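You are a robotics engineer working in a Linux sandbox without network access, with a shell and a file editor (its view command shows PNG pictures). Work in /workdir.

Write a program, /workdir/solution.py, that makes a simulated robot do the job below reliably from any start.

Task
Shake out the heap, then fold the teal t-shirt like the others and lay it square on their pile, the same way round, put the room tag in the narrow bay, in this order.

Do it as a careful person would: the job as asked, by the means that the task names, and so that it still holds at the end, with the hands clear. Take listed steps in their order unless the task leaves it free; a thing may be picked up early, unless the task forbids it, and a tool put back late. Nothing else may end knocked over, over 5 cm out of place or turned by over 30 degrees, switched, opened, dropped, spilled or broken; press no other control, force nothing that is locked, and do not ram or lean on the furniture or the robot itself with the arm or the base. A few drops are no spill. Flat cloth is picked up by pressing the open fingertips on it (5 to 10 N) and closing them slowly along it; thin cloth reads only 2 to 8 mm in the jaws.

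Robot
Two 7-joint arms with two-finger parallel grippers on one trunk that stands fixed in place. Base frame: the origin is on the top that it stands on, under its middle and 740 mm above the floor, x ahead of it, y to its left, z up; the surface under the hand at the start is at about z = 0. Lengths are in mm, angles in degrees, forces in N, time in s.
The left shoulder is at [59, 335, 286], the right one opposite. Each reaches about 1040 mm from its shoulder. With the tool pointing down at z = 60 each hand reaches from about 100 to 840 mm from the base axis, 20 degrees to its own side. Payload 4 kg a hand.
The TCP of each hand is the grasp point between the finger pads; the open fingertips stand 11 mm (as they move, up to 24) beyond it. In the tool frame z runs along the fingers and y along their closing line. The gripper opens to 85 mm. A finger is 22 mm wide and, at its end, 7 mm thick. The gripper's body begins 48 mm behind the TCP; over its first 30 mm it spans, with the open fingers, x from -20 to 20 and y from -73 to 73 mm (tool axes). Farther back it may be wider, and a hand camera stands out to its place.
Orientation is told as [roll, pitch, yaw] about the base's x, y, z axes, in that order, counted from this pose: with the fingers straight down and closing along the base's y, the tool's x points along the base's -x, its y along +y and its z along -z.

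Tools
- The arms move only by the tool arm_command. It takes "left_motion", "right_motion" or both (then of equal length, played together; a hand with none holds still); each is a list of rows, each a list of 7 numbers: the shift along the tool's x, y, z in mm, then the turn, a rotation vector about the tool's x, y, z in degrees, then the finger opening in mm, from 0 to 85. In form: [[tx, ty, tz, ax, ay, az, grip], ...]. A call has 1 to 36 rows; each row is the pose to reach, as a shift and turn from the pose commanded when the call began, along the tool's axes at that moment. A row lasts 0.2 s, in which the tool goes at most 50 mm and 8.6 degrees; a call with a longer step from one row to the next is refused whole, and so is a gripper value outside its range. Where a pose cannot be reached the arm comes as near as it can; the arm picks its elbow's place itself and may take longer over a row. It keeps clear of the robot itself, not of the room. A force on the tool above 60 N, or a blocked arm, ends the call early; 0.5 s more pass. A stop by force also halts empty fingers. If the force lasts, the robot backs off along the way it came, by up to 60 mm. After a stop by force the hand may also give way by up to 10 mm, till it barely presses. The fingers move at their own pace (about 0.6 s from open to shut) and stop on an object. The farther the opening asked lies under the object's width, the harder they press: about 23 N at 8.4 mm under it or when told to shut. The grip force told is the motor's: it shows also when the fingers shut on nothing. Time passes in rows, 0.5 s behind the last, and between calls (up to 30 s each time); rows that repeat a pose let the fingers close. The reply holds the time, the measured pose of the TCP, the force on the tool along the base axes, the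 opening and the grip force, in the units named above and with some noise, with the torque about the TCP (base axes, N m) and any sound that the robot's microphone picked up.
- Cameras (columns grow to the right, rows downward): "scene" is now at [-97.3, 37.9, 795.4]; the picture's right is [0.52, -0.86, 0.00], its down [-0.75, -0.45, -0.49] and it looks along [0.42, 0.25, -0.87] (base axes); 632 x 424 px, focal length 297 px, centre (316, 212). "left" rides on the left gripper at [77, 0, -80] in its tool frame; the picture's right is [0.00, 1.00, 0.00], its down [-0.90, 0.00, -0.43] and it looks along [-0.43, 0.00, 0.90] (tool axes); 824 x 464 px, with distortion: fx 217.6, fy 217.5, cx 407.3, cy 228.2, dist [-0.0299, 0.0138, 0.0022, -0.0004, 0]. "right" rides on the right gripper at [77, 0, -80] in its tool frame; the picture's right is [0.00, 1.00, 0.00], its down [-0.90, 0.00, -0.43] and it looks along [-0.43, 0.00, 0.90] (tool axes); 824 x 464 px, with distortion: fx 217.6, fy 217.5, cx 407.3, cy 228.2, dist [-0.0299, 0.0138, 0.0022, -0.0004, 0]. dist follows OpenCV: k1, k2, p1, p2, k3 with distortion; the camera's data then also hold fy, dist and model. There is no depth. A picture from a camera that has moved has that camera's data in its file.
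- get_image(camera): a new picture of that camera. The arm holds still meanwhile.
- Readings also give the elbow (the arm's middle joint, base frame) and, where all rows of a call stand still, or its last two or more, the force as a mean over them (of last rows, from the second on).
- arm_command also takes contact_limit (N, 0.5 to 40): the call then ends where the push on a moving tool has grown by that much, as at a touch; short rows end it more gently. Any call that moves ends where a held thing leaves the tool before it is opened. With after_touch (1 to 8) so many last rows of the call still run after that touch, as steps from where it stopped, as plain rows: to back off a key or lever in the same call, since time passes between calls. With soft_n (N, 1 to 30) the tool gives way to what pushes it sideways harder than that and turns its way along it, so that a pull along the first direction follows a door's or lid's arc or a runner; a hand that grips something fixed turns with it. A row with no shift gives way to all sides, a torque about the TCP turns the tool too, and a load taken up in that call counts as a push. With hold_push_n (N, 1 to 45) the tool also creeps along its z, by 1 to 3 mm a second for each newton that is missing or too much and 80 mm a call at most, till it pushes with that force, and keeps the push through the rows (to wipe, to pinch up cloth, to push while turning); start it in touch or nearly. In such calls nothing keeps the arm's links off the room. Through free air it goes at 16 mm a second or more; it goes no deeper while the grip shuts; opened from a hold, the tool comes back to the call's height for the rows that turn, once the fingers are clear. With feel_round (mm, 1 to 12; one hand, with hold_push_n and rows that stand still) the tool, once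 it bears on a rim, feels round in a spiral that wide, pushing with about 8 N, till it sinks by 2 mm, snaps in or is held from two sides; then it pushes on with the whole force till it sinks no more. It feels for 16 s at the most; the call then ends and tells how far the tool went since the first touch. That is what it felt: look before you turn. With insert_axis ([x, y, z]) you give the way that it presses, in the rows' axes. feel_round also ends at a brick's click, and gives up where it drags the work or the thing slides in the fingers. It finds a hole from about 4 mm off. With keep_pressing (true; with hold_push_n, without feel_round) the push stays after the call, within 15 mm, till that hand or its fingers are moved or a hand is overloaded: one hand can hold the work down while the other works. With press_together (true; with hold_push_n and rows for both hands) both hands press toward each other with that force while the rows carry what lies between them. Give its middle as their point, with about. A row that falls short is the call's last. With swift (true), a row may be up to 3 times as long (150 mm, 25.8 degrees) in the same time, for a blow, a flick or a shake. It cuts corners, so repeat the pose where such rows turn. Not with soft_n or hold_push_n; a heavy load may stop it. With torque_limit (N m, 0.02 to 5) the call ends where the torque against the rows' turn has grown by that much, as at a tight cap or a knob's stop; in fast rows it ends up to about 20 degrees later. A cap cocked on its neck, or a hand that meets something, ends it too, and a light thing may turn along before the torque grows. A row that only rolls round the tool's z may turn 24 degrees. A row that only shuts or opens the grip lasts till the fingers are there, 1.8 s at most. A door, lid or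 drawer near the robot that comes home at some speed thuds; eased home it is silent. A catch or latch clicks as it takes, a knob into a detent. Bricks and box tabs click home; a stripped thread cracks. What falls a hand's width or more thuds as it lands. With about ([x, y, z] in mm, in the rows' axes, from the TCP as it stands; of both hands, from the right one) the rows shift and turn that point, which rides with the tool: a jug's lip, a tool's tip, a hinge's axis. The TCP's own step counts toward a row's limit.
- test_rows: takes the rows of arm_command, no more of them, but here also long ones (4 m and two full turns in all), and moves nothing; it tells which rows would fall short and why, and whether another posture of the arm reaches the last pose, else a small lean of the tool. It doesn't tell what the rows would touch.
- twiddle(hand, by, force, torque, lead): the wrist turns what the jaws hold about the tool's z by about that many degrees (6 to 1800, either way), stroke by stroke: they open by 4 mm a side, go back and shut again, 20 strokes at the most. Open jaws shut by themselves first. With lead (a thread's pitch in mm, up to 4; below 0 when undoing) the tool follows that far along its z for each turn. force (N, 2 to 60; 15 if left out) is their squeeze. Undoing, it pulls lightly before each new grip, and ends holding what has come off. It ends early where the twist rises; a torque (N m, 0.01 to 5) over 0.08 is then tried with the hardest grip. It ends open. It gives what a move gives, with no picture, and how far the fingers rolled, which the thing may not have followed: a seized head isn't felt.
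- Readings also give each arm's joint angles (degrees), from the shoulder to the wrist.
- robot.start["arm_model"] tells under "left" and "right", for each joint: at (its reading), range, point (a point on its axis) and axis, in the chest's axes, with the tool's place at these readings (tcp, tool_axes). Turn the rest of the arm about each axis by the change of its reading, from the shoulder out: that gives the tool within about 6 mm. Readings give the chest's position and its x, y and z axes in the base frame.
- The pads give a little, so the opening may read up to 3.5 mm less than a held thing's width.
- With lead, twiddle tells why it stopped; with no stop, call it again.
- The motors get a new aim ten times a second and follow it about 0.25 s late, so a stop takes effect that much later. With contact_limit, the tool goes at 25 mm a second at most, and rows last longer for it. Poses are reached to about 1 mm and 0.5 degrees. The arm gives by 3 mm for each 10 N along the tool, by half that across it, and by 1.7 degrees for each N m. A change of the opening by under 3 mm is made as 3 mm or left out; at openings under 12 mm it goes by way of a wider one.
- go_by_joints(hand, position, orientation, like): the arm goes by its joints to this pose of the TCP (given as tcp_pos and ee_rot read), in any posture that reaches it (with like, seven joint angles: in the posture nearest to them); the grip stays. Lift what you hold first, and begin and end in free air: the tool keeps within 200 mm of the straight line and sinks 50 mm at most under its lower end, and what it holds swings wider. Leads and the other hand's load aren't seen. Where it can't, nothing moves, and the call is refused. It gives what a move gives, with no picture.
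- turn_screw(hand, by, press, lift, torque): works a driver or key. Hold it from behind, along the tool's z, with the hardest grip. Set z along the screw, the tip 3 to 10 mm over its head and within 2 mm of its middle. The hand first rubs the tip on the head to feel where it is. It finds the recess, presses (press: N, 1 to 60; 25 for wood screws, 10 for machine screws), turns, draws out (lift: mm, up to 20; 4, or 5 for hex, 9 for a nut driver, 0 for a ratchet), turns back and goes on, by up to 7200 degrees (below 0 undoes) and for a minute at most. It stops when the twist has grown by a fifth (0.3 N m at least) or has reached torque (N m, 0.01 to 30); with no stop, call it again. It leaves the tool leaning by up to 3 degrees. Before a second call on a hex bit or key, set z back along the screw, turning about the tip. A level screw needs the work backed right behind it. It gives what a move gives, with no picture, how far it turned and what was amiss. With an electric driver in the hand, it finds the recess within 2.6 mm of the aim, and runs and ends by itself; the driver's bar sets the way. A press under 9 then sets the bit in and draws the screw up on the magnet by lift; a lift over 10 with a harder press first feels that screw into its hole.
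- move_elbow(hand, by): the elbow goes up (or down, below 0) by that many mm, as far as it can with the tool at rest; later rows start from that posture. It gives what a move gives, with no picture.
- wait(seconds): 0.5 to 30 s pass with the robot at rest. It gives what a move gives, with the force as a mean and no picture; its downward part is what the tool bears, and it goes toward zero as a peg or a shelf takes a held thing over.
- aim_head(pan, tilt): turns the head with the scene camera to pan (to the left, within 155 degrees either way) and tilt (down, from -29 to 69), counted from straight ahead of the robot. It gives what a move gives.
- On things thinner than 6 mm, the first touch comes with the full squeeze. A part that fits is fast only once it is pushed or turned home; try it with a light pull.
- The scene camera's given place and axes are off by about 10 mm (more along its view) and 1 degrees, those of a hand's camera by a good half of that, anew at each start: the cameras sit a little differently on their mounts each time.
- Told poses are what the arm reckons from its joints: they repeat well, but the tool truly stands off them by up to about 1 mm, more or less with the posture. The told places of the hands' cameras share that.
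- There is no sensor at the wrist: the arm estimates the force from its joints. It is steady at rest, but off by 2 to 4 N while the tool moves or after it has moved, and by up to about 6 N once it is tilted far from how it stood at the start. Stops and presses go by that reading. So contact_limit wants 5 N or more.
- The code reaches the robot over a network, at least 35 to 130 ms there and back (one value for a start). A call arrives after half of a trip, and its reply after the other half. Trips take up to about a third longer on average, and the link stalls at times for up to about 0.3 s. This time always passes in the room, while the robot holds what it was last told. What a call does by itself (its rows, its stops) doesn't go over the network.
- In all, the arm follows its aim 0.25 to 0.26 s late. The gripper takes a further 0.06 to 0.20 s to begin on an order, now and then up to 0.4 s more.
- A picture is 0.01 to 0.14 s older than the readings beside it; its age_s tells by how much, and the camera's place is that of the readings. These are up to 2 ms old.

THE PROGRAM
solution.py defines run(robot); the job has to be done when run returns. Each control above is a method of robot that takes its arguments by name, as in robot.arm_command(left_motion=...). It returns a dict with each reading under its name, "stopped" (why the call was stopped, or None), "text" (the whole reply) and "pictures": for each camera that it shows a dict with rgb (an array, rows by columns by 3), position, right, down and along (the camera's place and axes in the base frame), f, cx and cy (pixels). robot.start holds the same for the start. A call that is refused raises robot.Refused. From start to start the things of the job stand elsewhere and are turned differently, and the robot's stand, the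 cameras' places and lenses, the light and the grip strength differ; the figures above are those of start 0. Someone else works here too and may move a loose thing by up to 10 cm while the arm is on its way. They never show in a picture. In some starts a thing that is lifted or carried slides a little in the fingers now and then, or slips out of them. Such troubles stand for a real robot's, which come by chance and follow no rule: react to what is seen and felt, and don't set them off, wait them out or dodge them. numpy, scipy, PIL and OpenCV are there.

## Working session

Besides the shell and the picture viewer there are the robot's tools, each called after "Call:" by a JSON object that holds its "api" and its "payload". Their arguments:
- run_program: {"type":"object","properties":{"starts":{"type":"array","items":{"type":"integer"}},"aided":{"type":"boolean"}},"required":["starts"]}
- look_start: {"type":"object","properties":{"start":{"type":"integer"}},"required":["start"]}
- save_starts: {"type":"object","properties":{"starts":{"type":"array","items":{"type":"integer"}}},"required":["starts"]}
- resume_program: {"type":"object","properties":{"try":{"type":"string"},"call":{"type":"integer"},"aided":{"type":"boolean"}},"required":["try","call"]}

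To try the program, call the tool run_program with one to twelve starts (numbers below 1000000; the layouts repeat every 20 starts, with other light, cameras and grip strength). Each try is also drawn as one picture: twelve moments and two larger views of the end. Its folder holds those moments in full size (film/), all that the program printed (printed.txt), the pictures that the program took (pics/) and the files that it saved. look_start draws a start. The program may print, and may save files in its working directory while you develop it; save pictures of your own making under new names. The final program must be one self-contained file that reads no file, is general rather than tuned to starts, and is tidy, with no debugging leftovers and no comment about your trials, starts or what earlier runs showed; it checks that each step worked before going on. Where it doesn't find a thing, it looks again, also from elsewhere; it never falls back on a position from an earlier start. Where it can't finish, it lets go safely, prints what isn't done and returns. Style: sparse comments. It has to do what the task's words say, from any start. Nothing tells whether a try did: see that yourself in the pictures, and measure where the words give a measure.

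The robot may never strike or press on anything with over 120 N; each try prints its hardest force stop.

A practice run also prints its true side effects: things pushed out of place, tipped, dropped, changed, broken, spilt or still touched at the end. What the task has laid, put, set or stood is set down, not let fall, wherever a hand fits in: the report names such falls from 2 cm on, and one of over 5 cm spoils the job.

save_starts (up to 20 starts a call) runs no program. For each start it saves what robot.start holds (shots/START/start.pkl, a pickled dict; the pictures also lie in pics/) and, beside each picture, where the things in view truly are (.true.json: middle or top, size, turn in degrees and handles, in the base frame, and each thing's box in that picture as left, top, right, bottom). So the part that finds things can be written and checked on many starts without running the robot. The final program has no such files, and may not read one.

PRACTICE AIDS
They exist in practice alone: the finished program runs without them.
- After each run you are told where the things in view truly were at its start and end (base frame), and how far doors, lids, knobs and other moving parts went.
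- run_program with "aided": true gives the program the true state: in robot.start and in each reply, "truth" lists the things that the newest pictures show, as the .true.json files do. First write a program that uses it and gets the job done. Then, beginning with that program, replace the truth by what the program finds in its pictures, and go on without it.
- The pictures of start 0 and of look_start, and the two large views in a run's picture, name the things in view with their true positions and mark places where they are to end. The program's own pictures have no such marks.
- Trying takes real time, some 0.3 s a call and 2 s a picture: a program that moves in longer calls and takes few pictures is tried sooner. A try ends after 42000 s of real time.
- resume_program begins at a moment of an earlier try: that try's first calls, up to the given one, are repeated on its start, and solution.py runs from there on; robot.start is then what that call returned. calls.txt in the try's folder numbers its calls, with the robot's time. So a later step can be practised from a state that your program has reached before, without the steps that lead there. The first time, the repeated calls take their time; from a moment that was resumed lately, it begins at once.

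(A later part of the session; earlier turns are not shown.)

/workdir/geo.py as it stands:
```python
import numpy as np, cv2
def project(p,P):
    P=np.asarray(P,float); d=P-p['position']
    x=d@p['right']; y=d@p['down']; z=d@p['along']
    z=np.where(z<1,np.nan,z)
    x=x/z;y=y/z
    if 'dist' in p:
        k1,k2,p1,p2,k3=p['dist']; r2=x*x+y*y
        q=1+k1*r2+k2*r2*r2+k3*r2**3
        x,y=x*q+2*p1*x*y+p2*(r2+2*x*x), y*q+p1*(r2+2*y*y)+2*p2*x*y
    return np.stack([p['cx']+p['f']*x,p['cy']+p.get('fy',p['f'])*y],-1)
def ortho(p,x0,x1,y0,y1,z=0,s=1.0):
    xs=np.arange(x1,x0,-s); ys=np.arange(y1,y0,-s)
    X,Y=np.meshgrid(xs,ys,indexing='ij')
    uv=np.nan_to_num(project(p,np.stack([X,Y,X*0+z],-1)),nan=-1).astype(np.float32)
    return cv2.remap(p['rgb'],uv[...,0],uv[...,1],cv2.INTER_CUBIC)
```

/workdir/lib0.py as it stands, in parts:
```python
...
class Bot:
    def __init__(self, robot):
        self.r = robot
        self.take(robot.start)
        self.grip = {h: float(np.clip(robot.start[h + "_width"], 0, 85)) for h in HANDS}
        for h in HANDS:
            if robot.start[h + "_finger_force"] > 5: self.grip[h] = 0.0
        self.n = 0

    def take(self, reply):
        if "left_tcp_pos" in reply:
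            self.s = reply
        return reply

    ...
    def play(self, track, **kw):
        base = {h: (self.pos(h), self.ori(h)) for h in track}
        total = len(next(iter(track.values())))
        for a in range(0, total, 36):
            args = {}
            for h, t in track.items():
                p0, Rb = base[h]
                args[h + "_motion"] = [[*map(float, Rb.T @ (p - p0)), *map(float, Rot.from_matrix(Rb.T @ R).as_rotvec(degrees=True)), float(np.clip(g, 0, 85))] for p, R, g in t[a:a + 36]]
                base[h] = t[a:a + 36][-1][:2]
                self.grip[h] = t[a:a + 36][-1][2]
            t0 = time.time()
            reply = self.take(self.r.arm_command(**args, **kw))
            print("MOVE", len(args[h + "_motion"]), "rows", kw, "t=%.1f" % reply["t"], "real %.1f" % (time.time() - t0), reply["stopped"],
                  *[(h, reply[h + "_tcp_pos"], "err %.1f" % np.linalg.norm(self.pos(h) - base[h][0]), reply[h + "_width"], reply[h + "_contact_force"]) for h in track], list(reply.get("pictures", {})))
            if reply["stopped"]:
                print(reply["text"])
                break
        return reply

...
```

Call:
{"api": "run_program", "payload": {"starts": [0,2,4,6,8,11,13,14,16,17], "aided": true}}

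```text
start 0: the program ran to its end; ended at 3 s after 4 calls; force stops 0; side effects: none; picture: runs/003_start0/film.png
truly, at the start (base frame, mm): teal t-shirt middle [423.0, 682.0, 32.0], its own corners (two of the hem, then the upper outer ends) [[364.0, 628.0, 1.0], [415.0, 680.0, 1.0], [523.0, 636.0, 1.0], [331.0, 707.0, 1.0]], the middle of its top edge [502.0, 717.0, 5.0], 20% lying open; room tag middle [129.0, -157.0, 9.0], turned 73.0 degrees; narrow bay top [671.0, 315.0, 6.0], turned 40.0 degrees; folded yellow t-shirt middle [574.0, 433.0, 37.0], turned 41.0 degrees; folded red t-shirt middle [570.0, 440.0, 16.0], turned 40.0 degrees; washing tray middle [589.0, 411.0, 9.0], turned 40.0 degrees; red tape gun middle [267.0, 827.0, 29.0], turned 45.0 degrees
truly, at the end (base frame, mm): teal t-shirt middle [423.0, 682.0, 32.0], its own corners (two of the hem, then the upper outer ends) [[364.0, 628.0, 1.0], [415.0, 680.0, 1.0], [523.0, 636.0, 1.0], [331.0, 707.0, 1.0]], the middle of its top edge [502.0, 717.0, 5.0], 20% lying open; room tag middle [129.0, -157.0, 9.0], turned 73.0 degrees; narrow bay top [671.0, 315.0, 6.0], turned 40.0 degrees; folded yellow t-shirt middle [574.0, 433.0, 37.0], turned 41.0 degrees; folded red t-shirt middle [570.0, 440.0, 16.0], turned 40.0 degrees; washing tray middle [589.0, 411.0, 9.0], turned 40.0 degrees
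T0 1798408804.3968918
MOVE 6 rows {} t=3.0 real 9.3 None ('left', [613.3, 427.4, 199.7], 'err 0.8', 85.2, [-0.8, 0.2, -1.4]) ('right', [329.8, -99.8, 329.8], 'err 0.3', 85.2, [0.8, 0.5, -1.3]) []
LOOK left real 3.4 [{'name': 'teal t-shirt', 'centre': [423.0, 682.0, 32.0], 'corners': [[534.0, 620.0, 9.0], [528.0, 710.0, 2.0], [305.0, 714.0, 3.0], [312.0, 658.0, 4.0]], 'top_z': 111.0, 'own_corners': [[364.0, 628.0, 1.0], [415.0, 680.0, 1.0], [523.0, 636.0, 1.0], [331.0, 707.0, 1.0]], 'lies_open': 0.2, 'neck': [502.0, 717.0, 5.0]}]
LOOK right real 2.7 [{'name': 'teal t-shirt', 'centre': [423.0, 682.0, 32.0], 'corners': [[534.0, 620.0, 9.0], [528.0, 710.0, 2.0], [305.0, 714.0, 3.0], [312.0, 658.0, 4.0]], 'top_z': 111.0, 'own_corners': [[364.0, 628.0, 1.0], [415.0, 680.0, 1.0], [523.0, 636.0, 1.0], [331.0, 707.0, 1.0]], 'lies_open': 0.2, 'neck': [502.0, 717.0, 5.0]}]
LOOK scene real 1.9 [{'name': 'teal t-shirt', 'centre': [423.0, 682.0, 32.0], 'corners': [[534.0, 620.0, 9.0], [528.0, 710.0, 2.0], [305.0, 714.0, 3.0], [312.0, 658.0, 4.0]], 'top_z': 111.0, 'own_corners': [[364.0, 628.0, 1.0], [415.0, 680.0, 1.0], [523.0, 636.0, 1.0], [331.0, 707.0, 1.0]], 'lies_open': 0.2, 'neck': [502.0, 717.0, 5.0]}]
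T1 1798408821.6368566

start 2: the program ran to its end; ended at 4 s after 4 calls; force stops 0; side effects: none; picture: runs/003_start2/film.png
truly, at the start (base frame, mm): teal t-shirt middle [476.0, 676.0, 32.0], its own corners (two of the hem, then the upper outer ends) [[437.0, 607.0, 1.0], [469.0, 673.0, 1.0], [586.0, 665.0, 1.0], [382.0, 672.0, 1.0]], the middle of its top edge [540.0, 735.0, 5.0], 20% lying open; room tag middle [150.0, -216.0, 9.0], turned 20.0 degrees; narrow bay top [700.0, 289.0, 6.0], turned 52.0 degrees; folded yellow t-shirt middle [581.0, 386.0, 37.0], turned 52.0 degrees; folded red t-shirt middle [570.0, 387.0, 16.0], turned 51.0 degrees; red tape gun middle [303.0, 791.0, 29.0], turned 45.0 degrees
truly, at the end (base frame, mm): teal t-shirt middle [476.0, 676.0, 32.0], its own corners (two of the hem, then the upper outer ends) [[437.0, 607.0, 1.0], [469.0, 673.0, 1.0], [586.0, 665.0, 1.0], [382.0, 672.0, 1.0]], the middle of its top edge [540.0, 735.0, 5.0], 20% lying open; room tag middle [150.0, -216.0, 9.0], turned 20.0 degrees; narrow bay top [700.0, 289.0, 6.0], turned 52.0 degrees; folded yellow t-shirt middle [581.0, 386.0, 37.0], turned 52.0 degrees; folded red t-shirt middle [570.0, 387.0, 16.0], turned 51.0 degrees; washing tray middle [601.0, 368.0, 9.0], turned 52.0 degrees
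T0 1798408869.3389502
MOVE 8 rows {} t=3.5 real 9.8 None ('left', [624.9, 382.7, 200.7], 'err 0.9', 85.2, [0.5, 0.3, 1.9]) ('right', [329.9, -100.0, 331.0], 'err 1.0', 85.2, [1.4, 1.0, -0.3]) []
LOOK left real 2.0 [{'name': 'teal t-shirt', 'centre': [476.0, 676.0, 32.0], 'corners': [[601.0, 653.0, 8.0], [567.0, 736.0, 2.0], [354.0, 670.0, 4.0], [379.0, 619.0, 4.0]], 'top_z': 111.0, 'own_corners': [[437.0, 607.0, 1.0], [469.0, 673.0, 1.0], [586.0, 665.0, 1.0], [382.0, 672.0, 1.0]], 'lies_open': 0.2, 'neck': [540.0, 735.0, 5.0]}]
LOOK right real 1.6 [{'name': 'teal t-shirt', 'centre': [476.0, 676.0, 32.0], 'corners': [[601.0, 653.0, 8.0], [567.0, 736.0, 2.0], [354.0, 670.0, 4.0], [379.0, 619.0, 4.0]], 'top_z': 111.0, 'own_corners': [[437.0, 607.0, 1.0], [469.0, 673.0, 1.0], [586.0, 665.0, 1.0], [382.0, 672.0, 1.0]], 'lies_open': 0.2, 'neck': [540.0, 735.0, 5.0]}]
LOOK scene real 1.1 [{'name': 'teal t-shirt', 'centre': [476.0, 676.0, 32.0], 'corners': [[601.0, 653.0, 8.0], [567.0, 736.0, 2.0], [354.0, 670.0, 4.0], [379.0, 619.0, 4.0]], 'top_z': 111.0, 'own_corners': [[437.0, 607.0, 1.0], [469.0, 673.0, 1.0], [586.0, 665.0, 1.0], [382.0, 672.0, 1.0]], 'lies_open': 0.2, 'neck': [540.0, 735.0, 5.0]}]
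T1 1798408883.8793085

start 4: the program ran to its end; ended at 4 s after 4 calls; force stops 0; side effects: none; picture: runs/003_start4/film.png
truly, at the start (base frame, mm): teal t-shirt middle [545.0, 629.0, 32.0], its own corners (two of the hem, then the upper outer ends) [[492.0, 570.0, 1.0], [538.0, 627.0, 1.0], [650.0, 593.0, 1.0], [452.0, 645.0, 1.0]], the middle of its top edge [621.0, 671.0, 5.0], 21% lying open; room tag middle [224.0, -286.0, 9.0], turned 52.0 degrees; narrow bay top [766.0, 209.0, 6.0], turned 44.0 degrees; red tape gun middle [373.0, 720.0, 29.0], turned 45.0 degrees; folded yellow t-shirt middle [661.0, 321.0, 37.0], turned 45.0 degrees; folded red t-shirt middle [656.0, 325.0, 16.0], turned 43.0 degrees
truly, at the end (base frame, mm): teal t-shirt middle [545.0, 629.0, 32.0], its own corners (two of the hem, then the upper outer ends) [[492.0, 570.0, 1.0], [538.0, 627.0, 1.0], [650.0, 593.0, 1.0], [452.0, 645.0, 1.0]], the middle of its top edge [621.0, 671.0, 5.0], 21% lying open; room tag middle [224.0, -286.0, 9.0], turned 52.0 degrees; narrow bay top [766.0, 209.0, 6.0], turned 44.0 degrees; folded yellow t-shirt middle [661.0, 321.0, 37.0], turned 45.0 degrees; folded red t-shirt middle [656.0, 325.0, 16.0], turned 43.0 degrees; washing tray middle [678.0, 300.0, 9.0], turned 44.0 degrees
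T0 1798408875.3173232
MOVE 9 rows {} t=3.4 real 9.8 None ('left', [644.4, 347.1, 221.1], 'err 69.6', 85.2, [-0.5, 0.4, -0.4]) ('right', [335.1, -87.8, 334.0], 'err 13.8', 85.2, [-0.2, -0.7, 0.8]) []
LOOK left real 2.1 [{'name': 'teal t-shirt', 'centre': [545.0, 629.0, 32.0], 'corners': [[662.0, 578.0, 8.0], [647.0, 667.0, 2.0], [425.0, 650.0, 4.0], [437.0, 594.0, 4.0]], 'top_z': 111.0, 'own_corners': [[492.0, 570.0, 1.0], [538.0, 627.0, 1.0], [650.0, 593.0, 1.0], [452.0, 645.0, 1.0]], 'lies_open': 0.21, 'neck': [621.0, 671.0, 5.0]}]
LOOK right real 2.1 [{'name': 'teal t-shirt', 'centre': [545.0, 629.0, 32.0], 'corners': [[662.0, 578.0, 8.0], [647.0, 667.0, 2.0], [425.0, 650.0, 4.0], [437.0, 594.0, 4.0]], 'top_z': 111.0, 'own_corners': [[492.0, 570.0, 1.0], [538.0, 627.0, 1.0], [650.0, 593.0, 1.0], [452.0, 645.0, 1.0]], 'lies_open': 0.21, 'neck': [621.0, 671.0, 5.0]}]
LOOK scene real 1.1 [{'name': 'teal t-shirt', 'centre': [545.0, 629.0, 32.0], 'corners': [[662.0, 578.0, 8.0], [647.0, 667.0, 2.0], [425.0, 650.0, 4.0], [437.0, 594.0, 4.0]], 'top_z': 111.0, 'own_corners': [[492.0, 570.0, 1.0], [538.0, 627.0, 1.0], [650.0, 593.0, 1.0], [452.0, 645.0, 1.0]], 'lies_open': 0.21, 'neck': [621.0, 671.0, 5.0]}]
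T1 1798408890.4287598

start 6: the program ran to its end; ended at 3 s after 4 calls; force stops 0; side effects: none; picture: runs/003_start6/film.png
truly, at the start (base frame, mm): teal t-shirt middle [536.0, 598.0, 32.0], its own corners (two of the hem, then the upper outer ends) [[500.0, 527.0, 1.0], [529.0, 594.0, 1.0], [646.0, 590.0, 1.0], [442.0, 589.0, 1.0]], the middle of its top edge [598.0, 659.0, 5.0], 21% lying open; room tag middle [228.0, -285.0, 9.0], turned 51.0 degrees; narrow bay top [757.0, 221.0, 6.0], turned 40.0 degrees; red tape gun middle [373.0, 720.0, 29.0], turned 45.0 degrees; folded yellow t-shirt middle [659.0, 339.0, 37.0], turned 41.0 degrees; folded red t-shirt middle [656.0, 346.0, 16.0], turned 40.0 degrees
truly, at the end (base frame, mm): teal t-shirt middle [536.0, 598.0, 32.0], its own corners (two of the hem, then the upper outer ends) [[500.0, 527.0, 1.0], [529.0, 594.0, 1.0], [646.0, 590.0, 1.0], [442.0, 589.0, 1.0]], the middle of its top edge [598.0, 659.0, 5.0], 21% lying open; room tag middle [228.0, -285.0, 9.0], turned 51.0 degrees; narrow bay top [757.0, 221.0, 6.0], turned 40.0 degrees; folded yellow t-shirt middle [659.0, 339.0, 37.0], turned 41.0 degrees; folded red t-shirt middle [656.0, 346.0, 16.0], turned 40.0 degrees; washing tray middle [675.0, 317.0, 9.0], turned 40.0 degrees
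T0 1798408802.079961
MOVE 8 rows {} t=3.2 real 10.3 None ('left', [646.9, 359.2, 227.7], 'err 65.3', 85.2, [1.2, 0.7, -1.2]) ('right', [335.4, -81.4, 322.9], 'err 20.6', 85.2, [-1.0, 0.5, -1.3]) []
LOOK left real 3.1 [{'name': 'teal t-shirt', 'centre': [536.0, 598.0, 32.0], 'corners': [[662.0, 579.0, 8.0], [624.0, 661.0, 2.0], [414.0, 587.0, 3.0], [441.0, 537.0, 4.0]], 'top_z': 111.0, 'own_corners': [[500.0, 527.0, 1.0], [529.0, 594.0, 1.0], [646.0, 590.0, 1.0], [442.0, 589.0, 1.0]], 'lies_open': 0.21, 'neck': [598.0, 659.0, 5.0]}]
LOOK right real 2.6 [{'name': 'teal t-shirt', 'centre': [536.0, 598.0, 32.0], 'corners': [[662.0, 579.0, 8.0], [624.0, 661.0, 2.0], [414.0, 587.0, 3.0], [441.0, 537.0, 4.0]], 'top_z': 111.0, 'own_corners': [[500.0, 527.0, 1.0], [529.0, 594.0, 1.0], [646.0, 590.0, 1.0], [442.0, 589.0, 1.0]], 'lies_open': 0.21, 'neck': [598.0, 659.0, 5.0]}]
LOOK scene real 1.8 [{'name': 'teal t-shirt', 'centre': [536.0, 598.0, 32.0], 'corners': [[662.0, 579.0, 8.0], [624.0, 661.0, 2.0], [414.0, 587.0, 3.0], [441.0, 537.0, 4.0]], 'top_z': 111.0, 'own_corners': [[500.0, 527.0, 1.0], [529.0, 594.0, 1.0], [646.0, 590.0, 1.0], [442.0, 589.0, 1.0]], 'lies_open': 0.21, 'neck': [598.0, 659.0, 5.0]}]
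T1 1798408819.8684351

start 8: the program ran to its end; ended at 4 s after 4 calls; force stops 0; side effects: none; picture: runs/003_start8/film.png
truly, at the start (base frame, mm): teal t-shirt middle [559.0, 626.0, 32.0], its own corners (two of the hem, then the upper outer ends) [[509.0, 564.0, 1.0], [552.0, 623.0, 1.0], [665.0, 596.0, 1.0], [465.0, 637.0, 1.0]], the middle of its top edge [632.0, 673.0, 5.0], 21% lying open; room tag middle [202.0, -259.0, 9.0], turned 34.0 degrees; narrow bay top [778.0, 225.0, 6.0], turned 53.0 degrees; red tape gun middle [373.0, 720.0, 29.0], turned 45.0 degrees
truly, at the end (base frame, mm): teal t-shirt middle [559.0, 626.0, 32.0], its own corners (two of the hem, then the upper outer ends) [[509.0, 564.0, 1.0], [552.0, 623.0, 1.0], [665.0, 596.0, 1.0], [465.0, 637.0, 1.0]], the middle of its top edge [632.0, 673.0, 5.0], 21% lying open; room tag middle [202.0, -259.0, 9.0], turned 34.0 degrees; narrow bay top [778.0, 225.0, 6.0], turned 53.0 degrees; folded yellow t-shirt middle [657.0, 318.0, 37.0], turned 54.0 degrees; folded red t-shirt middle [645.0, 318.0, 16.0], turned 53.0 degrees; washing tray middle [677.0, 301.0, 9.0], turned 53.0 degrees
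T0 1798408871.3623362
MOVE 9 rows {} t=3.8 real 10.7 None ('left', [648.6, 359.7, 233.6], 'err 76.2', 85.1, [-1.0, -2.2, 0.4]) ('right', [334.9, -83.3, 323.0], 'err 18.8', 85.1, [0.1, 1.0, -0.8]) []
LOOK left real 2.0 [{'name': 'teal t-shirt', 'centre': [559.0, 626.0, 32.0], 'corners': [[678.0, 582.0, 8.0], [658.0, 670.0, 2.0], [437.0, 640.0, 4.0], [453.0, 585.0, 4.0]], 'top_z': 111.0, 'own_corners': [[509.0, 564.0, 1.0], [552.0, 623.0, 1.0], [665.0, 596.0, 1.0], [465.0, 637.0, 1.0]], 'lies_open': 0.21, 'neck': [632.0, 673.0, 5.0]}]
LOOK right real 1.9 [{'name': 'teal t-shirt', 'centre': [559.0, 626.0, 32.0], 'corners': [[678.0, 582.0, 8.0], [658.0, 670.0, 2.0], [437.0, 640.0, 4.0], [453.0, 585.0, 4.0]], 'top_z': 111.0, 'own_corners': [[509.0, 564.0, 1.0], [552.0, 623.0, 1.0], [665.0, 596.0, 1.0], [465.0, 637.0, 1.0]], 'lies_open': 0.21, 'neck': [632.0, 673.0, 5.0]}]
LOOK scene real 1.1 [{'name': 'teal t-shirt', 'centre': [559.0, 626.0, 32.0], 'corners': [[678.0, 582.0, 8.0], [658.0, 670.0, 2.0], [437.0, 640.0, 4.0], [453.0, 585.0, 4.0]], 'top_z': 111.0, 'own_corners': [[509.0, 564.0, 1.0], [552.0, 623.0, 1.0], [665.0, 596.0, 1.0], [465.0, 637.0, 1.0]], 'lies_open': 0.21, 'neck': [632.0, 673.0, 5.0]}]
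T1 1798408887.1015913

start 11: the program ran to its end; ended at 4 s after 4 calls; force stops 0; side effects: none; picture: runs/003_start11/film.png
truly, at the start (base frame, mm): teal t-shirt middle [509.0, 675.0, 32.0], its own corners (two of the hem, then the upper outer ends) [[458.0, 614.0, 1.0], [502.0, 673.0, 1.0], [615.0, 644.0, 1.0], [415.0, 688.0, 1.0]], the middle of its top edge [583.0, 721.0, 5.0], 21% lying open; room tag middle [185.0, -243.0, 9.0], turned 27.0 degrees; narrow bay top [768.0, 278.0, 6.0], turned 58.0 degrees; folded yellow t-shirt middle [639.0, 360.0, 37.0], turned 59.0 degrees; red tape gun middle [338.0, 756.0, 29.0], turned 45.0 degrees; folded red t-shirt middle [627.0, 359.0, 16.0], turned 58.0 degrees
truly, at the end (base frame, mm): teal t-shirt middle [509.0, 675.0, 32.0], its own corners (two of the hem, then the upper outer ends) [[458.0, 614.0, 1.0], [502.0, 673.0, 1.0], [615.0, 644.0, 1.0], [415.0, 688.0, 1.0]], the middle of its top edge [583.0, 721.0, 5.0], 21% lying open; room tag middle [185.0, -243.0, 9.0], turned 27.0 degrees; narrow bay top [768.0, 278.0, 6.0], turned 58.0 degrees; folded yellow t-shirt middle [639.0, 360.0, 37.0], turned 59.0 degrees; folded red t-shirt middle [627.0, 359.0, 16.0], turned 58.0 degrees; washing tray middle [660.0, 344.0, 9.0], turned 58.0 degrees
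T0 1798408796.4256701
MOVE 8 rows {} t=3.6 real 11.5 None ('left', [647.0, 379.3, 214.9], 'err 45.6', 85.1, [-2.8, 0.1, -1.3]) ('right', [330.5, -100.1, 330.3], 'err 0.6', 85.1, [-0.8, 0.4, -0.9]) []
LOOK left real 2.8 [{'name': 'teal t-shirt', 'centre': [509.0, 675.0, 32.0], 'corners': [[628.0, 630.0, 9.0], [609.0, 718.0, 2.0], [388.0, 691.0, 4.0], [403.0, 636.0, 4.0]], 'top_z': 111.0, 'own_corners': [[458.0, 614.0, 1.0], [502.0, 673.0, 1.0], [615.0, 644.0, 1.0], [415.0, 688.0, 1.0]], 'lies_open': 0.21, 'neck': [583.0, 721.0, 5.0]}]
LOOK right real 3.6 [{'name': 'teal t-shirt', 'centre': [509.0, 675.0, 32.0], 'corners': [[628.0, 630.0, 9.0], [609.0, 718.0, 2.0], [388.0, 691.0, 4.0], [403.0, 636.0, 4.0]], 'top_z': 111.0, 'own_corners': [[458.0, 614.0, 1.0], [502.0, 673.0, 1.0], [615.0, 644.0, 1.0], [415.0, 688.0, 1.0]], 'lies_open': 0.21, 'neck': [583.0, 721.0, 5.0]}]
LOOK scene real 2.0 [{'name': 'teal t-shirt', 'centre': [509.0, 675.0, 32.0], 'corners': [[628.0, 630.0, 9.0], [609.0, 718.0, 2.0], [388.0, 691.0, 4.0], [403.0, 636.0, 4.0]], 'top_z': 111.0, 'own_corners': [[458.0, 614.0, 1.0], [502.0, 673.0, 1.0], [615.0, 644.0, 1.0], [415.0, 688.0, 1.0]], 'lies_open': 0.21, 'neck': [583.0, 721.0, 5.0]}]
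T1 1798408816.402676

start 13: the program ran to its end; ended at 3 s after 4 calls; force stops 0; side effects: none; picture: runs/003_start13/film.png
truly, at the start (base frame, mm): teal t-shirt middle [459.0, 553.0, 32.0], its own corners (two of the hem, then the upper outer ends) [[407.0, 493.0, 1.0], [452.0, 551.0, 1.0], [564.0, 519.0, 1.0], [366.0, 568.0, 1.0]], the middle of its top edge [534.0, 597.0, 5.0], 21% lying open; room tag middle [161.0, -336.0, 9.0], turned 43.0 degrees; narrow bay top [675.0, 133.0, 6.0], turned 36.0 degrees; folded yellow t-shirt middle [587.0, 258.0, 37.0], turned 37.0 degrees; red tape gun middle [303.0, 650.0, 29.0], turned 45.0 degrees; folded red t-shirt middle [587.0, 267.0, 16.0], turned 35.0 degrees; washing tray middle [601.0, 235.0, 9.0], turned 36.0 degrees
truly, at the end (base frame, mm): teal t-shirt middle [459.0, 553.0, 32.0], its own corners (two of the hem, then the upper outer ends) [[407.0, 493.0, 1.0], [452.0, 551.0, 1.0], [564.0, 519.0, 1.0], [366.0, 568.0, 1.0]], the middle of its top edge [534.0, 597.0, 5.0], 21% lying open; room tag middle [161.0, -336.0, 9.0], turned 43.0 degrees; narrow bay top [675.0, 133.0, 6.0], turned 36.0 degrees; folded yellow t-shirt middle [587.0, 258.0, 37.0], turned 37.0 degrees; folded red t-shirt middle [587.0, 267.0, 16.0], turned 35.0 degrees; washing tray middle [601.0, 235.0, 9.0], turned 36.0 degrees
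T0 1798408872.5069017
MOVE 9 rows {} t=3.2 real 9.3 None ('left', [592.9, 281.1, 221.1], 'err 49.0', 85.1, [-0.7, -2.6, 0.4]) ('right', [334.3, -83.5, 325.1], 'err 17.7', 85.1, [-1.1, -1.4, -1.1]) []
LOOK left real 2.2 [{'name': 'teal t-shirt', 'centre': [459.0, 553.0, 32.0], 'corners': [[577.0, 505.0, 8.0], [560.0, 593.0, 2.0], [338.0, 572.0, 4.0], [352.0, 517.0, 4.0]], 'top_z': 111.0, 'own_corners': [[407.0, 493.0, 1.0], [452.0, 551.0, 1.0], [564.0, 519.0, 1.0], [366.0, 568.0, 1.0]], 'lies_open': 0.21, 'neck': [534.0, 597.0, 5.0]}]
LOOK right real 1.8 [{'name': 'teal t-shirt', 'centre': [459.0, 553.0, 32.0], 'corners': [[577.0, 505.0, 8.0], [560.0, 593.0, 2.0], [338.0, 572.0, 4.0], [352.0, 517.0, 4.0]], 'top_z': 111.0, 'own_corners': [[407.0, 493.0, 1.0], [452.0, 551.0, 1.0], [564.0, 519.0, 1.0], [366.0, 568.0, 1.0]], 'lies_open': 0.21, 'neck': [534.0, 597.0, 5.0]}]
LOOK scene real 1.3 [{'name': 'teal t-shirt', 'centre': [459.0, 553.0, 32.0], 'corners': [[577.0, 505.0, 8.0], [560.0, 593.0, 2.0], [338.0, 572.0, 4.0], [352.0, 517.0, 4.0]], 'top_z': 111.0, 'own_corners': [[407.0, 493.0, 1.0], [452.0, 551.0, 1.0], [564.0, 519.0, 1.0], [366.0, 568.0, 1.0]], 'lies_open': 0.21, 'neck': [534.0, 597.0, 5.0]}]
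T1 1798408887.1130798

start 14: the program ran to its end; ended at 3 s after 4 calls; force stops 0; side effects: none; picture: runs/003_start14/film.png
truly, at the start (base frame, mm): teal t-shirt middle [472.0, 527.0, 32.0], its own corners (two of the hem, then the upper outer ends) [[428.0, 461.0, 1.0], [466.0, 524.0, 1.0], [581.0, 507.0, 1.0], [378.0, 529.0, 1.0]], the middle of its top edge [541.0, 580.0, 5.0], 20% lying open; room tag middle [160.0, -325.0, 9.0], turned 39.0 degrees; narrow bay top [690.0, 161.0, 6.0], turned 51.0 degrees; red tape gun middle [303.0, 650.0, 29.0], turned 45.0 degrees; folded yellow t-shirt middle [572.0, 258.0, 37.0], turned 52.0 degrees; folded red t-shirt middle [560.0, 260.0, 16.0], turned 51.0 degrees; washing tray middle [591.0, 240.0, 9.0], turned 51.0 degrees
truly, at the end (base frame, mm): teal t-shirt middle [472.0, 527.0, 32.0], its own corners (two of the hem, then the upper outer ends) [[428.0, 461.0, 1.0], [466.0, 524.0, 1.0], [581.0, 507.0, 1.0], [378.0, 529.0, 1.0]], the middle of its top edge [541.0, 580.0, 5.0], 20% lying open; room tag middle [160.0, -325.0, 9.0], turned 39.0 degrees; narrow bay top [690.0, 161.0, 6.0], turned 51.0 degrees; folded yellow t-shirt middle [572.0, 258.0, 37.0], turned 52.0 degrees; folded red t-shirt middle [560.0, 260.0, 16.0], turned 51.0 degrees; washing tray middle [591.0, 240.0, 9.0], turned 51.0 degrees
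T0 1798408804.1177003
MOVE 8 rows {} t=3.0 real 10.3 None ('left', [591.8, 281.9, 215.6], 'err 38.9', 85.3, [-0.3, -0.9, 2.3]) ('right', [329.9, -100.4, 330.2], 'err 0.5', 85.3, [0.6, -0.4, -0.2]) []
LOOK left real 3.1 [{'name': 'teal t-shirt', 'centre': [472.0, 527.0, 32.0], 'corners': [[595.0, 494.0, 8.0], [567.0, 580.0, 2.0], [350.0, 530.0, 4.0], [371.0, 477.0, 4.0]], 'top_z': 111.0, 'own_corners': [[428.0, 461.0, 1.0], [466.0, 524.0, 1.0], [581.0, 507.0, 1.0], [378.0, 529.0, 1.0]], 'lies_open': 0.2, 'neck': [541.0, 580.0, 5.0]}]
LOOK right real 2.5 [{'name': 'teal t-shirt', 'centre': [472.0, 527.0, 32.0], 'corners': [[595.0, 494.0, 8.0], [567.0, 580.0, 2.0], [350.0, 530.0, 4.0], [371.0, 477.0, 4.0]], 'top_z': 111.0, 'own_corners': [[428.0, 461.0, 1.0], [466.0, 524.0, 1.0], [581.0, 507.0, 1.0], [378.0, 529.0, 1.0]], 'lies_open': 0.2, 'neck': [541.0, 580.0, 5.0]}]
LOOK scene real 1.9 [{'name': 'teal t-shirt', 'centre': [472.0, 527.0, 32.0], 'corners': [[595.0, 494.0, 8.0], [567.0, 580.0, 2.0], [350.0, 530.0, 4.0], [371.0, 477.0, 4.0]], 'top_z': 111.0, 'own_corners': [[428.0, 461.0, 1.0], [466.0, 524.0, 1.0], [581.0, 507.0, 1.0], [378.0, 529.0, 1.0]], 'lies_open': 0.2, 'neck': [541.0, 580.0, 5.0]}]
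T1 1798408821.8877778

start 16: the program ran to its end; ended at 4 s after 4 calls; force stops 0; side effects: none; picture: runs/003_start16/film.png
truly, at the start (base frame, mm): teal t-shirt middle [534.0, 619.0, 32.0], its own corners (two of the hem, then the upper outer ends) [[485.0, 557.0, 1.0], [527.0, 617.0, 1.0], [641.0, 591.0, 1.0], [440.0, 629.0, 1.0]], the middle of its top edge [606.0, 667.0, 5.0], 20% lying open; room tag middle [220.0, -255.0, 9.0], turned 29.0 degrees; narrow bay top [788.0, 236.0, 6.0], turned 54.0 degrees; red tape gun middle [373.0, 720.0, 29.0], turned 45.0 degrees
truly, at the end (base frame, mm): teal t-shirt middle [534.0, 619.0, 32.0], its own corners (two of the hem, then the upper outer ends) [[485.0, 557.0, 1.0], [527.0, 617.0, 1.0], [641.0, 591.0, 1.0], [440.0, 629.0, 1.0]], the middle of its top edge [606.0, 667.0, 5.0], 20% lying open; room tag middle [220.0, -255.0, 9.0], turned 29.0 degrees; narrow bay top [788.0, 236.0, 6.0], turned 54.0 degrees; folded yellow t-shirt middle [666.0, 329.0, 37.0], turned 54.0 degrees; folded red t-shirt middle [654.0, 329.0, 16.0], turned 53.0 degrees; washing tray middle [686.0, 311.0, 9.0], turned 54.0 degrees
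T0 1798408804.2007117
MOVE 10 rows {} t=3.7 real 11.7 None ('left', [649.5, 363.8, 228.9], 'err 77.4', 85.2, [-1.0, 0.9, 0.0]) ('right', [334.1, -89.5, 324.6], 'err 12.5', 85.2, [0.9, 0.7, -0.5]) []
LOOK left real 3.3 [{'name': 'teal t-shirt', 'centre': [534.0, 619.0, 32.0], 'corners': [[654.0, 577.0, 8.0], [632.0, 665.0, 2.0], [412.0, 632.0, 4.0], [429.0, 577.0, 4.0]], 'top_z': 111.0, 'own_corners': [[485.0, 557.0, 1.0], [527.0, 617.0, 1.0], [641.0, 591.0, 1.0], [440.0, 629.0, 1.0]], 'lies_open': 0.2, 'neck': [606.0, 667.0, 5.0]}]
LOOK right real 2.8 [{'name': 'teal t-shirt', 'centre': [534.0, 619.0, 32.0], 'corners': [[654.0, 577.0, 8.0], [632.0, 665.0, 2.0], [412.0, 632.0, 4.0], [429.0, 577.0, 4.0]], 'top_z': 111.0, 'own_corners': [[485.0, 557.0, 1.0], [527.0, 617.0, 1.0], [641.0, 591.0, 1.0], [440.0, 629.0, 1.0]], 'lies_open': 0.2, 'neck': [606.0, 667.0, 5.0]}]
LOOK scene real 2.0 [{'name': 'teal t-shirt', 'centre': [534.0, 619.0, 32.0], 'corners': [[654.0, 577.0, 8.0], [632.0, 665.0, 2.0], [412.0, 632.0, 4.0], [429.0, 577.0, 4.0]], 'top_z': 111.0, 'own_corners': [[485.0, 557.0, 1.0], [527.0, 617.0, 1.0], [641.0, 591.0, 1.0], [440.0, 629.0, 1.0]], 'lies_open': 0.2, 'neck': [606.0, 667.0, 5.0]}]
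T1 1798408824.0839493

start 17: the program ran to its end; ended at 4 s after 4 calls; force stops 0; side effects: none; picture: runs/003_start17/film.png
truly, at the start (base frame, mm): teal t-shirt middle [496.0, 696.0, 32.0], its own corners (two of the hem, then the upper outer ends) [[437.0, 643.0, 1.0], [488.0, 695.0, 1.0], [596.0, 651.0, 1.0], [404.0, 722.0, 1.0]], the middle of its top edge [575.0, 732.0, 5.0], 21% lying open; room tag middle [156.0, -178.0, 9.0], turned 61.0 degrees; narrow bay top [713.0, 292.0, 6.0], turned 49.0 degrees; folded yellow t-shirt middle [600.0, 395.0, 37.0], turned 49.0 degrees; folded red t-shirt middle [590.0, 398.0, 16.0], turned 48.0 degrees; washing tray middle [618.0, 376.0, 9.0], turned 49.0 degrees
truly, at the end (base frame, mm): teal t-shirt middle [496.0, 696.0, 32.0], its own corners (two of the hem, then the upper outer ends) [[437.0, 643.0, 1.0], [488.0, 695.0, 1.0], [596.0, 651.0, 1.0], [404.0, 722.0, 1.0]], the middle of its top edge [575.0, 732.0, 5.0], 21% lying open; room tag middle [156.0, -178.0, 9.0], turned 61.0 degrees; narrow bay top [713.0, 292.0, 6.0], turned 49.0 degrees; folded yellow t-shirt middle [600.0, 395.0, 37.0], turned 49.0 degrees; folded red t-shirt middle [590.0, 398.0, 16.0], turned 48.0 degrees; washing tray middle [618.0, 376.0, 9.0], turned 49.0 degrees
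T0 1798408801.5179927
MOVE 6 rows {} t=3.0 real 10.0 None ('left', [634.7, 393.3, 202.9], 'err 8.7', 85.1, [1.7, 0.7, 0.3]) ('right', [330.5, -100.6, 330.0], 'err 0.8', 85.1, [0.9, -0.2, -0.1]) []
LOOK left real 4.3 [{'name': 'teal t-shirt', 'centre': [496.0, 696.0, 32.0], 'corners': [[607.0, 635.0, 8.0], [600.0, 725.0, 2.0], [378.0, 729.0, 4.0], [385.0, 672.0, 4.0]], 'top_z': 111.0, 'own_corners': [[437.0, 643.0, 1.0], [488.0, 695.0, 1.0], [596.0, 651.0, 1.0], [404.0, 722.0, 1.0]], 'lies_open': 0.21, 'neck': [575.0, 732.0, 5.0]}]
LOOK right real 3.2 [{'name': 'teal t-shirt', 'centre': [496.0, 696.0, 32.0], 'corners': [[607.0, 635.0, 8.0], [600.0, 725.0, 2.0], [378.0, 729.0, 4.0], [385.0, 672.0, 4.0]], 'top_z': 111.0, 'own_corners': [[437.0, 643.0, 1.0], [488.0, 695.0, 1.0], [596.0, 651.0, 1.0], [404.0, 722.0, 1.0]], 'lies_open': 0.21, 'neck': [575.0, 732.0, 5.0]}]
LOOK scene real 2.1 [{'name': 'teal t-shirt', 'centre': [496.0, 696.0, 32.0], 'corners': [[607.0, 635.0, 8.0], [600.0, 725.0, 2.0], [378.0, 729.0, 4.0], [385.0, 672.0, 4.0]], 'top_z': 111.0, 'own_corners': [[437.0, 643.0, 1.0], [488.0, 695.0, 1.0], [596.0, 651.0, 1.0], [404.0, 722.0, 1.0]], 'lies_open': 0.21, 'neck': [575.0, 732.0, 5.0]}]
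T1 1798408821.1329982
```

```bash
cd /workdir; cat > kin.py <<'E'
import numpy as np, pickle
from scipy.spatial.transform import Rotation as Rot
def axrot(a,t):
    K=np.array([[0,-a[2],a[1]],[a[2],0,-a[0]],[-a[1],a[0],0]])
    return np.eye(3)+np.sin(t)*K+(1-np.cos(t))*K@K
class Arm:
    def __init__(s,m,chest=(0,0,285.9)):
        s.q0=np.array(m['at']); s.lim=np.array(m['range']); s.P=np.array(m['point'])+chest
        s.A=np.array(m['axis']); s.A/=np.linalg.norm(s.A,axis=1)[:,None]
        s.tcp=np.array(m['tcp'])+chest; s.R=Rot.from_matrix(np.array(m['tool_axes']).T).as_matrix()
        s.q=s.q0.copy()
    def fk(s,q):
        R=np.eye(3);t=np.zeros(3);P=[];A=[]
        for i in range(7):
            P.append(R@s.P[i]+t);A.append(R@s.A[i])
            Q=axrot(s.A[i],np.radians(q[i]-s.q0[i]))
            t=t+R@(s.P[i]-Q@s.P[i]);R=R@Q
        return R@s.tcp+t,R@s.R,np.array(P),np.array(A)
    def ik(s,p,R,q=None,it=30):
        q=(s.q if q is None else q).copy()
        for k in range(it):
            x,Q,P,A=s.fk(q)
            e=np.r_[(p-x)/300,Rot.from_matrix(R@Q.T).as_rotvec()]
            J=np.vstack([np.cross(A,x-P).T/300,A.T])
            if k>4 and np.linalg.norm(e)<1e-3: break
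            mid=s.lim.mean(1);half=(s.lim[:,1]-s.lim[:,0])/2;r=(q-mid)/half
            g=-0.15*np.sign(r)*np.clip(np.abs(r)-0.85,0,1)*3
            g+=0.02*np.cross(A,P[3]-P)[:,2]/300*(np.arange(7)<3)
            free=np.ones(7,bool)
            for _ in range(3):
                Jf=J*free
                Jp=Jf.T@np.linalg.inv(Jf@Jf.T+1e-3*np.eye(6))
                dq=Jp@e+((np.eye(7)-np.linalg.pinv(Jf)@Jf)@(g*free) if k<4 else 0)
                dq=np.degrees(dq);dq*=min(1,10/(np.abs(dq).max()+1e-9))
                hit=((q+dq<s.lim[:,0])|(q+dq>s.lim[:,1]))&free
                if not hit.any():break
                free&=~hit
            q=np.clip(q+dq,s.lim[:,0],s.lim[:,1])
        x,Q,P,A=s.fk(q)
        return q,np.linalg.norm(p-x),np.degrees(Rot.from_matrix(R@Q.T).magnitude()),P
E
cat > mock0.py <<'E'
"""Kinematics-only stand-in for the robot: reports reach errors and clearances."""
import pickle,json,glob,sys,numpy as np
from kin import *
R0=np.diag([-1.,1,-1])
class Mock:
    class Refused(Exception):pass
    def __init__(s,n):
        s.start=pickle.load(open(f'/workdir/shots/{n}/start.pkl','rb'))
        T={}
        for f in glob.glob(f'/workdir/shots/{n}/pics/*.true.json'):
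            for t in json.load(open(f))['things']: T[t['name']]=t
        s.truth=s.start['truth']=list(T.values())
        s.arm={h:Arm(s.start['arm_model'][h]) for h in('left','right')}
        s.w={'left':85.,'right':85.};s.t=0;s.hook=None
    def reply(s,**k):
        d={'t':s.t,'stopped':None,'text':'','truth':s.truth,'pictures':{}}
        for h,a in s.arm.items():
            p,R,P,A=a.fk(a.q)
            d.update({h+'_tcp_pos':list(p.round(1)),h+'_ee_rot':list(Rot.from_matrix(R@R0).as_euler('xyz',degrees=True)),h+'_width':max(s.w[h],4),h+'_contact_force':[0,0,0],h+'_finger_force':0,h+'_joint angles':list(a.q),h+'_elbow':list(P[3])})
        d.update(k);return d
    def arm_command(s,left_motion=None,right_motion=None,**kw):
        M={h:m for h,m in(('left',left_motion),('right',right_motion)) if m}
        base={h:s.arm[h].fk(s.arm[h].q)[:2] for h in M};n=len(list(M.values())[0]);assert n<=36
        k=3 if kw.get('swift') else 1;worst={}
        for h,m in M.items():
            m=np.array([[0]*7]+m);assert np.linalg.norm(np.diff(m[:,:3],axis=0),axis=1).max()<=50*k
            r=Rot.from_rotvec(m[:,3:6],degrees=True);d=(r[:-1].inv()*r[1:]).as_rotvec(degrees=True)
            assert np.linalg.norm(d,axis=1).max()<=8.6*k,d
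        for i in range(n):
            for h,m in M.items():
                p=base[h][0]+base[h][1]@m[i][:3];R=base[h][1]@Rot.from_rotvec(m[i][3:6],degrees=True).as_matrix()
                a=s.arm[h];q,e,er,P=a.ik(p,R);dq=np.abs(q-a.q).max();a.q=q;s.w[h]=m[i][6]
                if e>3 or er>2 or dq>25*k: worst[h]=(i,n,p.round(),round(e),round(er),round(dq),q.round())
        for h,w in worst.items():print('  !!SHORT',h,*w)
        s.t+=0.2*n+0.9
        return s.reply()
    def get_image(s,camera): return s.reply(pictures={camera:s.start['pictures'][camera]})
    def aim_head(s,pan,tilt): return s.reply()
    def wait(s,seconds): s.t+=seconds;return s.reply()
E
python3 - <<'E'
import pickle,numpy as np
from kin import *
d=pickle.load(open('shots/1/start.pkl','rb'))
L=Arm(d['arm_model']['left']);R=Arm(d['arm_model']['right'])
print(L.fk(np.array([8.4,35.6,23.1,85.0,-14.9,62.5,-162.1]))[:3])
print(R.fk(np.array([43.2,-6.2,0,108.1,0,78.2,136.8]))[:3])
print(L.fk(np.zeros(7))[:3]); print(L.fk(np.zeros(7))[3]);print(R.fk(np.zeros(7))[1:])
for s in range(20):
    d=pickle.load(open(f'shots/{s}/start.pkl','rb'));print(d['left_joint angles'],d['right_joint angles'])
E
```

```text
(array([571.5390055 , 378.30930922, 170.28429355]), array([[-9.99995360e-01,  2.86626330e-03, -1.03163719e-03],
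       [ 2.86615861e-03,  9.99995887e-01,  1.02944545e-04],
       [ 1.03192801e-03,  9.99872319e-05, -9.99999463e-01]]), array([[ 60.        , 330.        , 157.6       ],
       [ 60.82846343, 335.31165213, 285.9       ],
       [182.85087197, 323.69192687, 457.02832553],
       [305.16978654, 299.73547728, 626.575551  ],
       [482.28442344, 349.9819288 , 528.7910967 ],
       [571.83248588, 378.4776963 , 479.78522207],
       [571.71220711, 378.35859736, 312.28453148]]))
(array([ 249.77976788, -149.93061821,  329.90513224]), array([[-9.99999140e-01,  1.67744205e-04, -1.30037822e-03],
       [ 1.69329112e-04,  9.99999243e-01, -1.21879032e-03],
       [ 1.30017280e-03, -1.21900946e-03, -9.99998412e-01]]), array([[  60.        , -330.        ,  157.6       ],
       [  63.66251488, -333.86729683,  285.9       ],
       [  51.42976415, -354.17058665,  495.08278187],
       [  30.56037234, -365.07193906,  704.25027218],
       [ 174.86184941, -220.79577257,  661.21352626],
       [ 250.30584101, -149.70267489,  639.40468416],
       [ 249.93602207, -149.77175085,  471.90495741]]))
(array([  59.91917354,  328.74949605, 1330.48787475]), array([[-9.99999996e-01,  8.50533835e-05,  3.64705137e-05],
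       [-8.50500146e-05, -9.99999992e-01,  9.23659547e-05],
       [ 3.64783694e-05,  9.23628525e-05,  9.99999995e-01]]), array([[  60.        ,  330.        ,  157.6       ],
       [  60.04363372,  335.37569494,  285.9       ],
       [  59.9582748 ,  341.70862476,  496.30265377],
       [  60.00934269,  335.34451885,  706.63949208],
       [  59.95753794,  328.98618189,  915.00376173],
       [  59.9396358 ,  328.81710073, 1020.98683156],
       [  59.94052567,  328.67239972, 1188.48754517]]))
[[ 0.00000000e+00  0.00000000e+00 -1.00000000e+00]
 [ 2.12214588e-05  1.00000000e+00  0.00000000e+00]
 [-7.77049149e-05 -4.46969890e-05  9.99999996e-01]
 [ 4.27034904e-05  9.99999999e-01  2.46353372e-06]
 [ 9.93355664e-06 -1.53932132e-05  1.00000000e+00]
 [ 3.47540567e-05  9.99999999e-01  9.42277783e-06]
 [ 3.94742114e-05  4.81167252e-05  9.99999998e-01]]
(array([[-9.99999999e-01, -3.94054800e-05,  3.69188359e-05],
       [ 3.94053219e-05, -9.99999999e-01, -4.28507615e-06],
       [ 3.69190048e-05, -4.28362135e-06,  9.99999999e-01]]), array([[  60.        , -330.        ,  157.6       ],
       [  60.02251159, -335.32630202,  285.9       ],
       [  59.9317164 , -341.75393203,  496.32332886],
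       [  59.97868169, -335.41565685,  706.71637547],
       [  60.03514162, -329.00666569,  915.16207978],
       [  59.99960004, -328.81816632, 1021.0941958 ],
       [  60.0241718 , -328.6163562 , 1188.59422168]]), array([[ 0.00000000e+00,  0.00000000e+00,  1.00000000e+00],
       [ 4.67677555e-05,  9.99999999e-01,  0.00000000e+00],
       [ 3.81398218e-07,  4.13006168e-05, -9.99999999e-01],
       [ 1.10879957e-04,  9.99999994e-01,  1.78702676e-05],
       [-1.93208482e-05,  2.17525057e-05, -1.00000000e+00],
       [ 1.27813249e-04,  9.99999992e-01, -7.60956432e-06],
       [-3.69388375e-05,  4.24507694e-06, -9.99999999e-01]]))
[-5.6, 24.0, 35.5, 82.3, -14.0, 78.1, -138.4] [53.8, 26.1, 4.4, 68.4, -2.1, 85.5, 130.3]
[-18.9, 23.8, 27.6, 79.6, -11.0, 79.1, -133.8] [50.1, 25.0, 0.3, 74.1, -0.1, 80.9, 130.2]
[-13.1, 4.1, 22.7, 90.7, -1.7, 85.4, -144.0] [47.6, 20.8, 1.6, 76.9, -0.5, 82.3, 133.9]
[24.7, 13.4, 58.9, 89.4, -11.5, 83.6, -145.2] [46.9, 23.6, -0.5, 84.2, 0.3, 72.2, 132.5]
[17.2, 11.5, 51.3, 97.0, -9.3, 75.9, -144.1] [46.8, 20.9, -0.2, 69.6, 0.1, 89.6, 133.0]
[3.5, 11.8, 33.7, 91.4, -6.6, 78.7, -149.1] [51.9, 26.5, 1.5, 74.1, -0.7, 79.3, 129.6]
[24.5, 12.4, 59.6, 88.4, -10.8, 85.3, -144.8] [51.0, 26.1, 1.5, 78.2, -0.7, 75.7, 130.5]
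[-0.9, 18.9, 33.3, 83.8, -10.4, 80.4, -145.4] [49.0, 22.2, 1.6, 70.1, -0.6, 87.8, 132.5]
[-1.9, 16.9, 38.6, 77.5, -10.5, 89.1, -140.6] [51.2, 27.0, 0.9, 78.2, -0.4, 74.8, 129.7]
[-25.2, 23.3, 19.8, 82.7, -7.9, 75.6, -134.6] [54.5, 27.4, 3.7, 62.0, -1.7, 90.7, 128.8]
[-18.3, 24.3, 27.3, 80.1, -11.1, 78.2, -134.1] [48.8, 23.5, -0.1, 74.0, 0.0, 82.4, 131.1]
[0.4, 7.9, 32.3, 95.1, -4.3, 78.2, -147.5] [49.9, 24.7, 0.0, 70.9, 0.0, 84.4, 130.1]
[-1.0, 25.3, 37.7, 78.0, -15.3, 81.8, -141.8] [49.7, 24.1, 0.1, 65.5, -0.1, 90.4, 130.5]
[-0.5, 7.1, 30.7, 88.5, -3.7, 85.4, -148.6] [50.8, 26.6, 0.1, 76.3, 0.0, 77.2, 129.3]
[22.9, 12.8, 57.4, 92.6, -11.0, 80.5, -144.7] [47.9, 22.4, 0.1, 75.9, 0.0, 81.8, 132.3]
[-15.7, 25.2, 29.1, 79.0, -12.2, 78.9, -135.2] [52.0, 26.1, 2.0, 74.0, -0.8, 79.8, 130.0]
[-7.0, 9.6, 28.6, 88.4, -4.7, 83.1, -144.2] [45.3, 22.2, -1.6, 84.2, 0.6, 73.6, 133.0]
[7.1, 13.2, 33.7, 93.3, -7.4, 75.7, -152.2] [51.2, 28.9, -0.1, 80.2, 0.0, 71.0, 128.5]
[25.4, 19.3, 60.5, 100.2, -17.8, 70.8, -140.2] [47.3, 20.6, 0.9, 72.1, -0.3, 87.2, 133.6]
[-38.8, 21.4, 3.7, 81.2, -1.3, 77.5, -137.5] [51.9, 25.9, 2.3, 74.9, -1.0, 79.2, 130.4]
```

```bash
cd /workdir; python3 - <<'E'
import cv2,numpy as np,json,glob,pickle
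from geo import *
def load(f):
    p={k:(np.array(v) if isinstance(v,list) else v) for k,v in json.load(open(f+'.json')).items()}
    p['rgb']=cv2.imread(f+'.png')[:,:,::-1].copy();return p
ims=[]
for s in (0,17):
    d=pickle.load(open(f'shots/{s}/start.pkl','rb'))
    t=[t for t in json.load(open(f'shots/{s}/pics/000_left.true.json'))['things'] if 'teal' in t['name']][0]
    c=t['centre']
    im=ortho(d['pictures']['left'],c[0]-180,c[0]+180,c[1]-150,c[1]+150,3,0.5)[:,:,::-1].copy()
    for i,q in enumerate(t['own_corners']+[t['neck']]):
        P=(int(2*(c[1]+150-q[1])),int(2*(c[0]+180-q[0])))
        cv2.circle(im,P,3,(0,0,255),-1);cv2.putText(im,'0123N'[i],P,0,0.6,(0,0,255),2)
    ims.append(im)
p=load('runs/003_start0/pics/002_left');c=(574,433)
ims.append(ortho(p,c[0]-180,c[0]+180,c[1]-180,c[1]+180,45,0.5)[:,:,::-1])
cv2.imwrite('view/a.png',np.hstack(ims))
E
```

```text
(no output)
```

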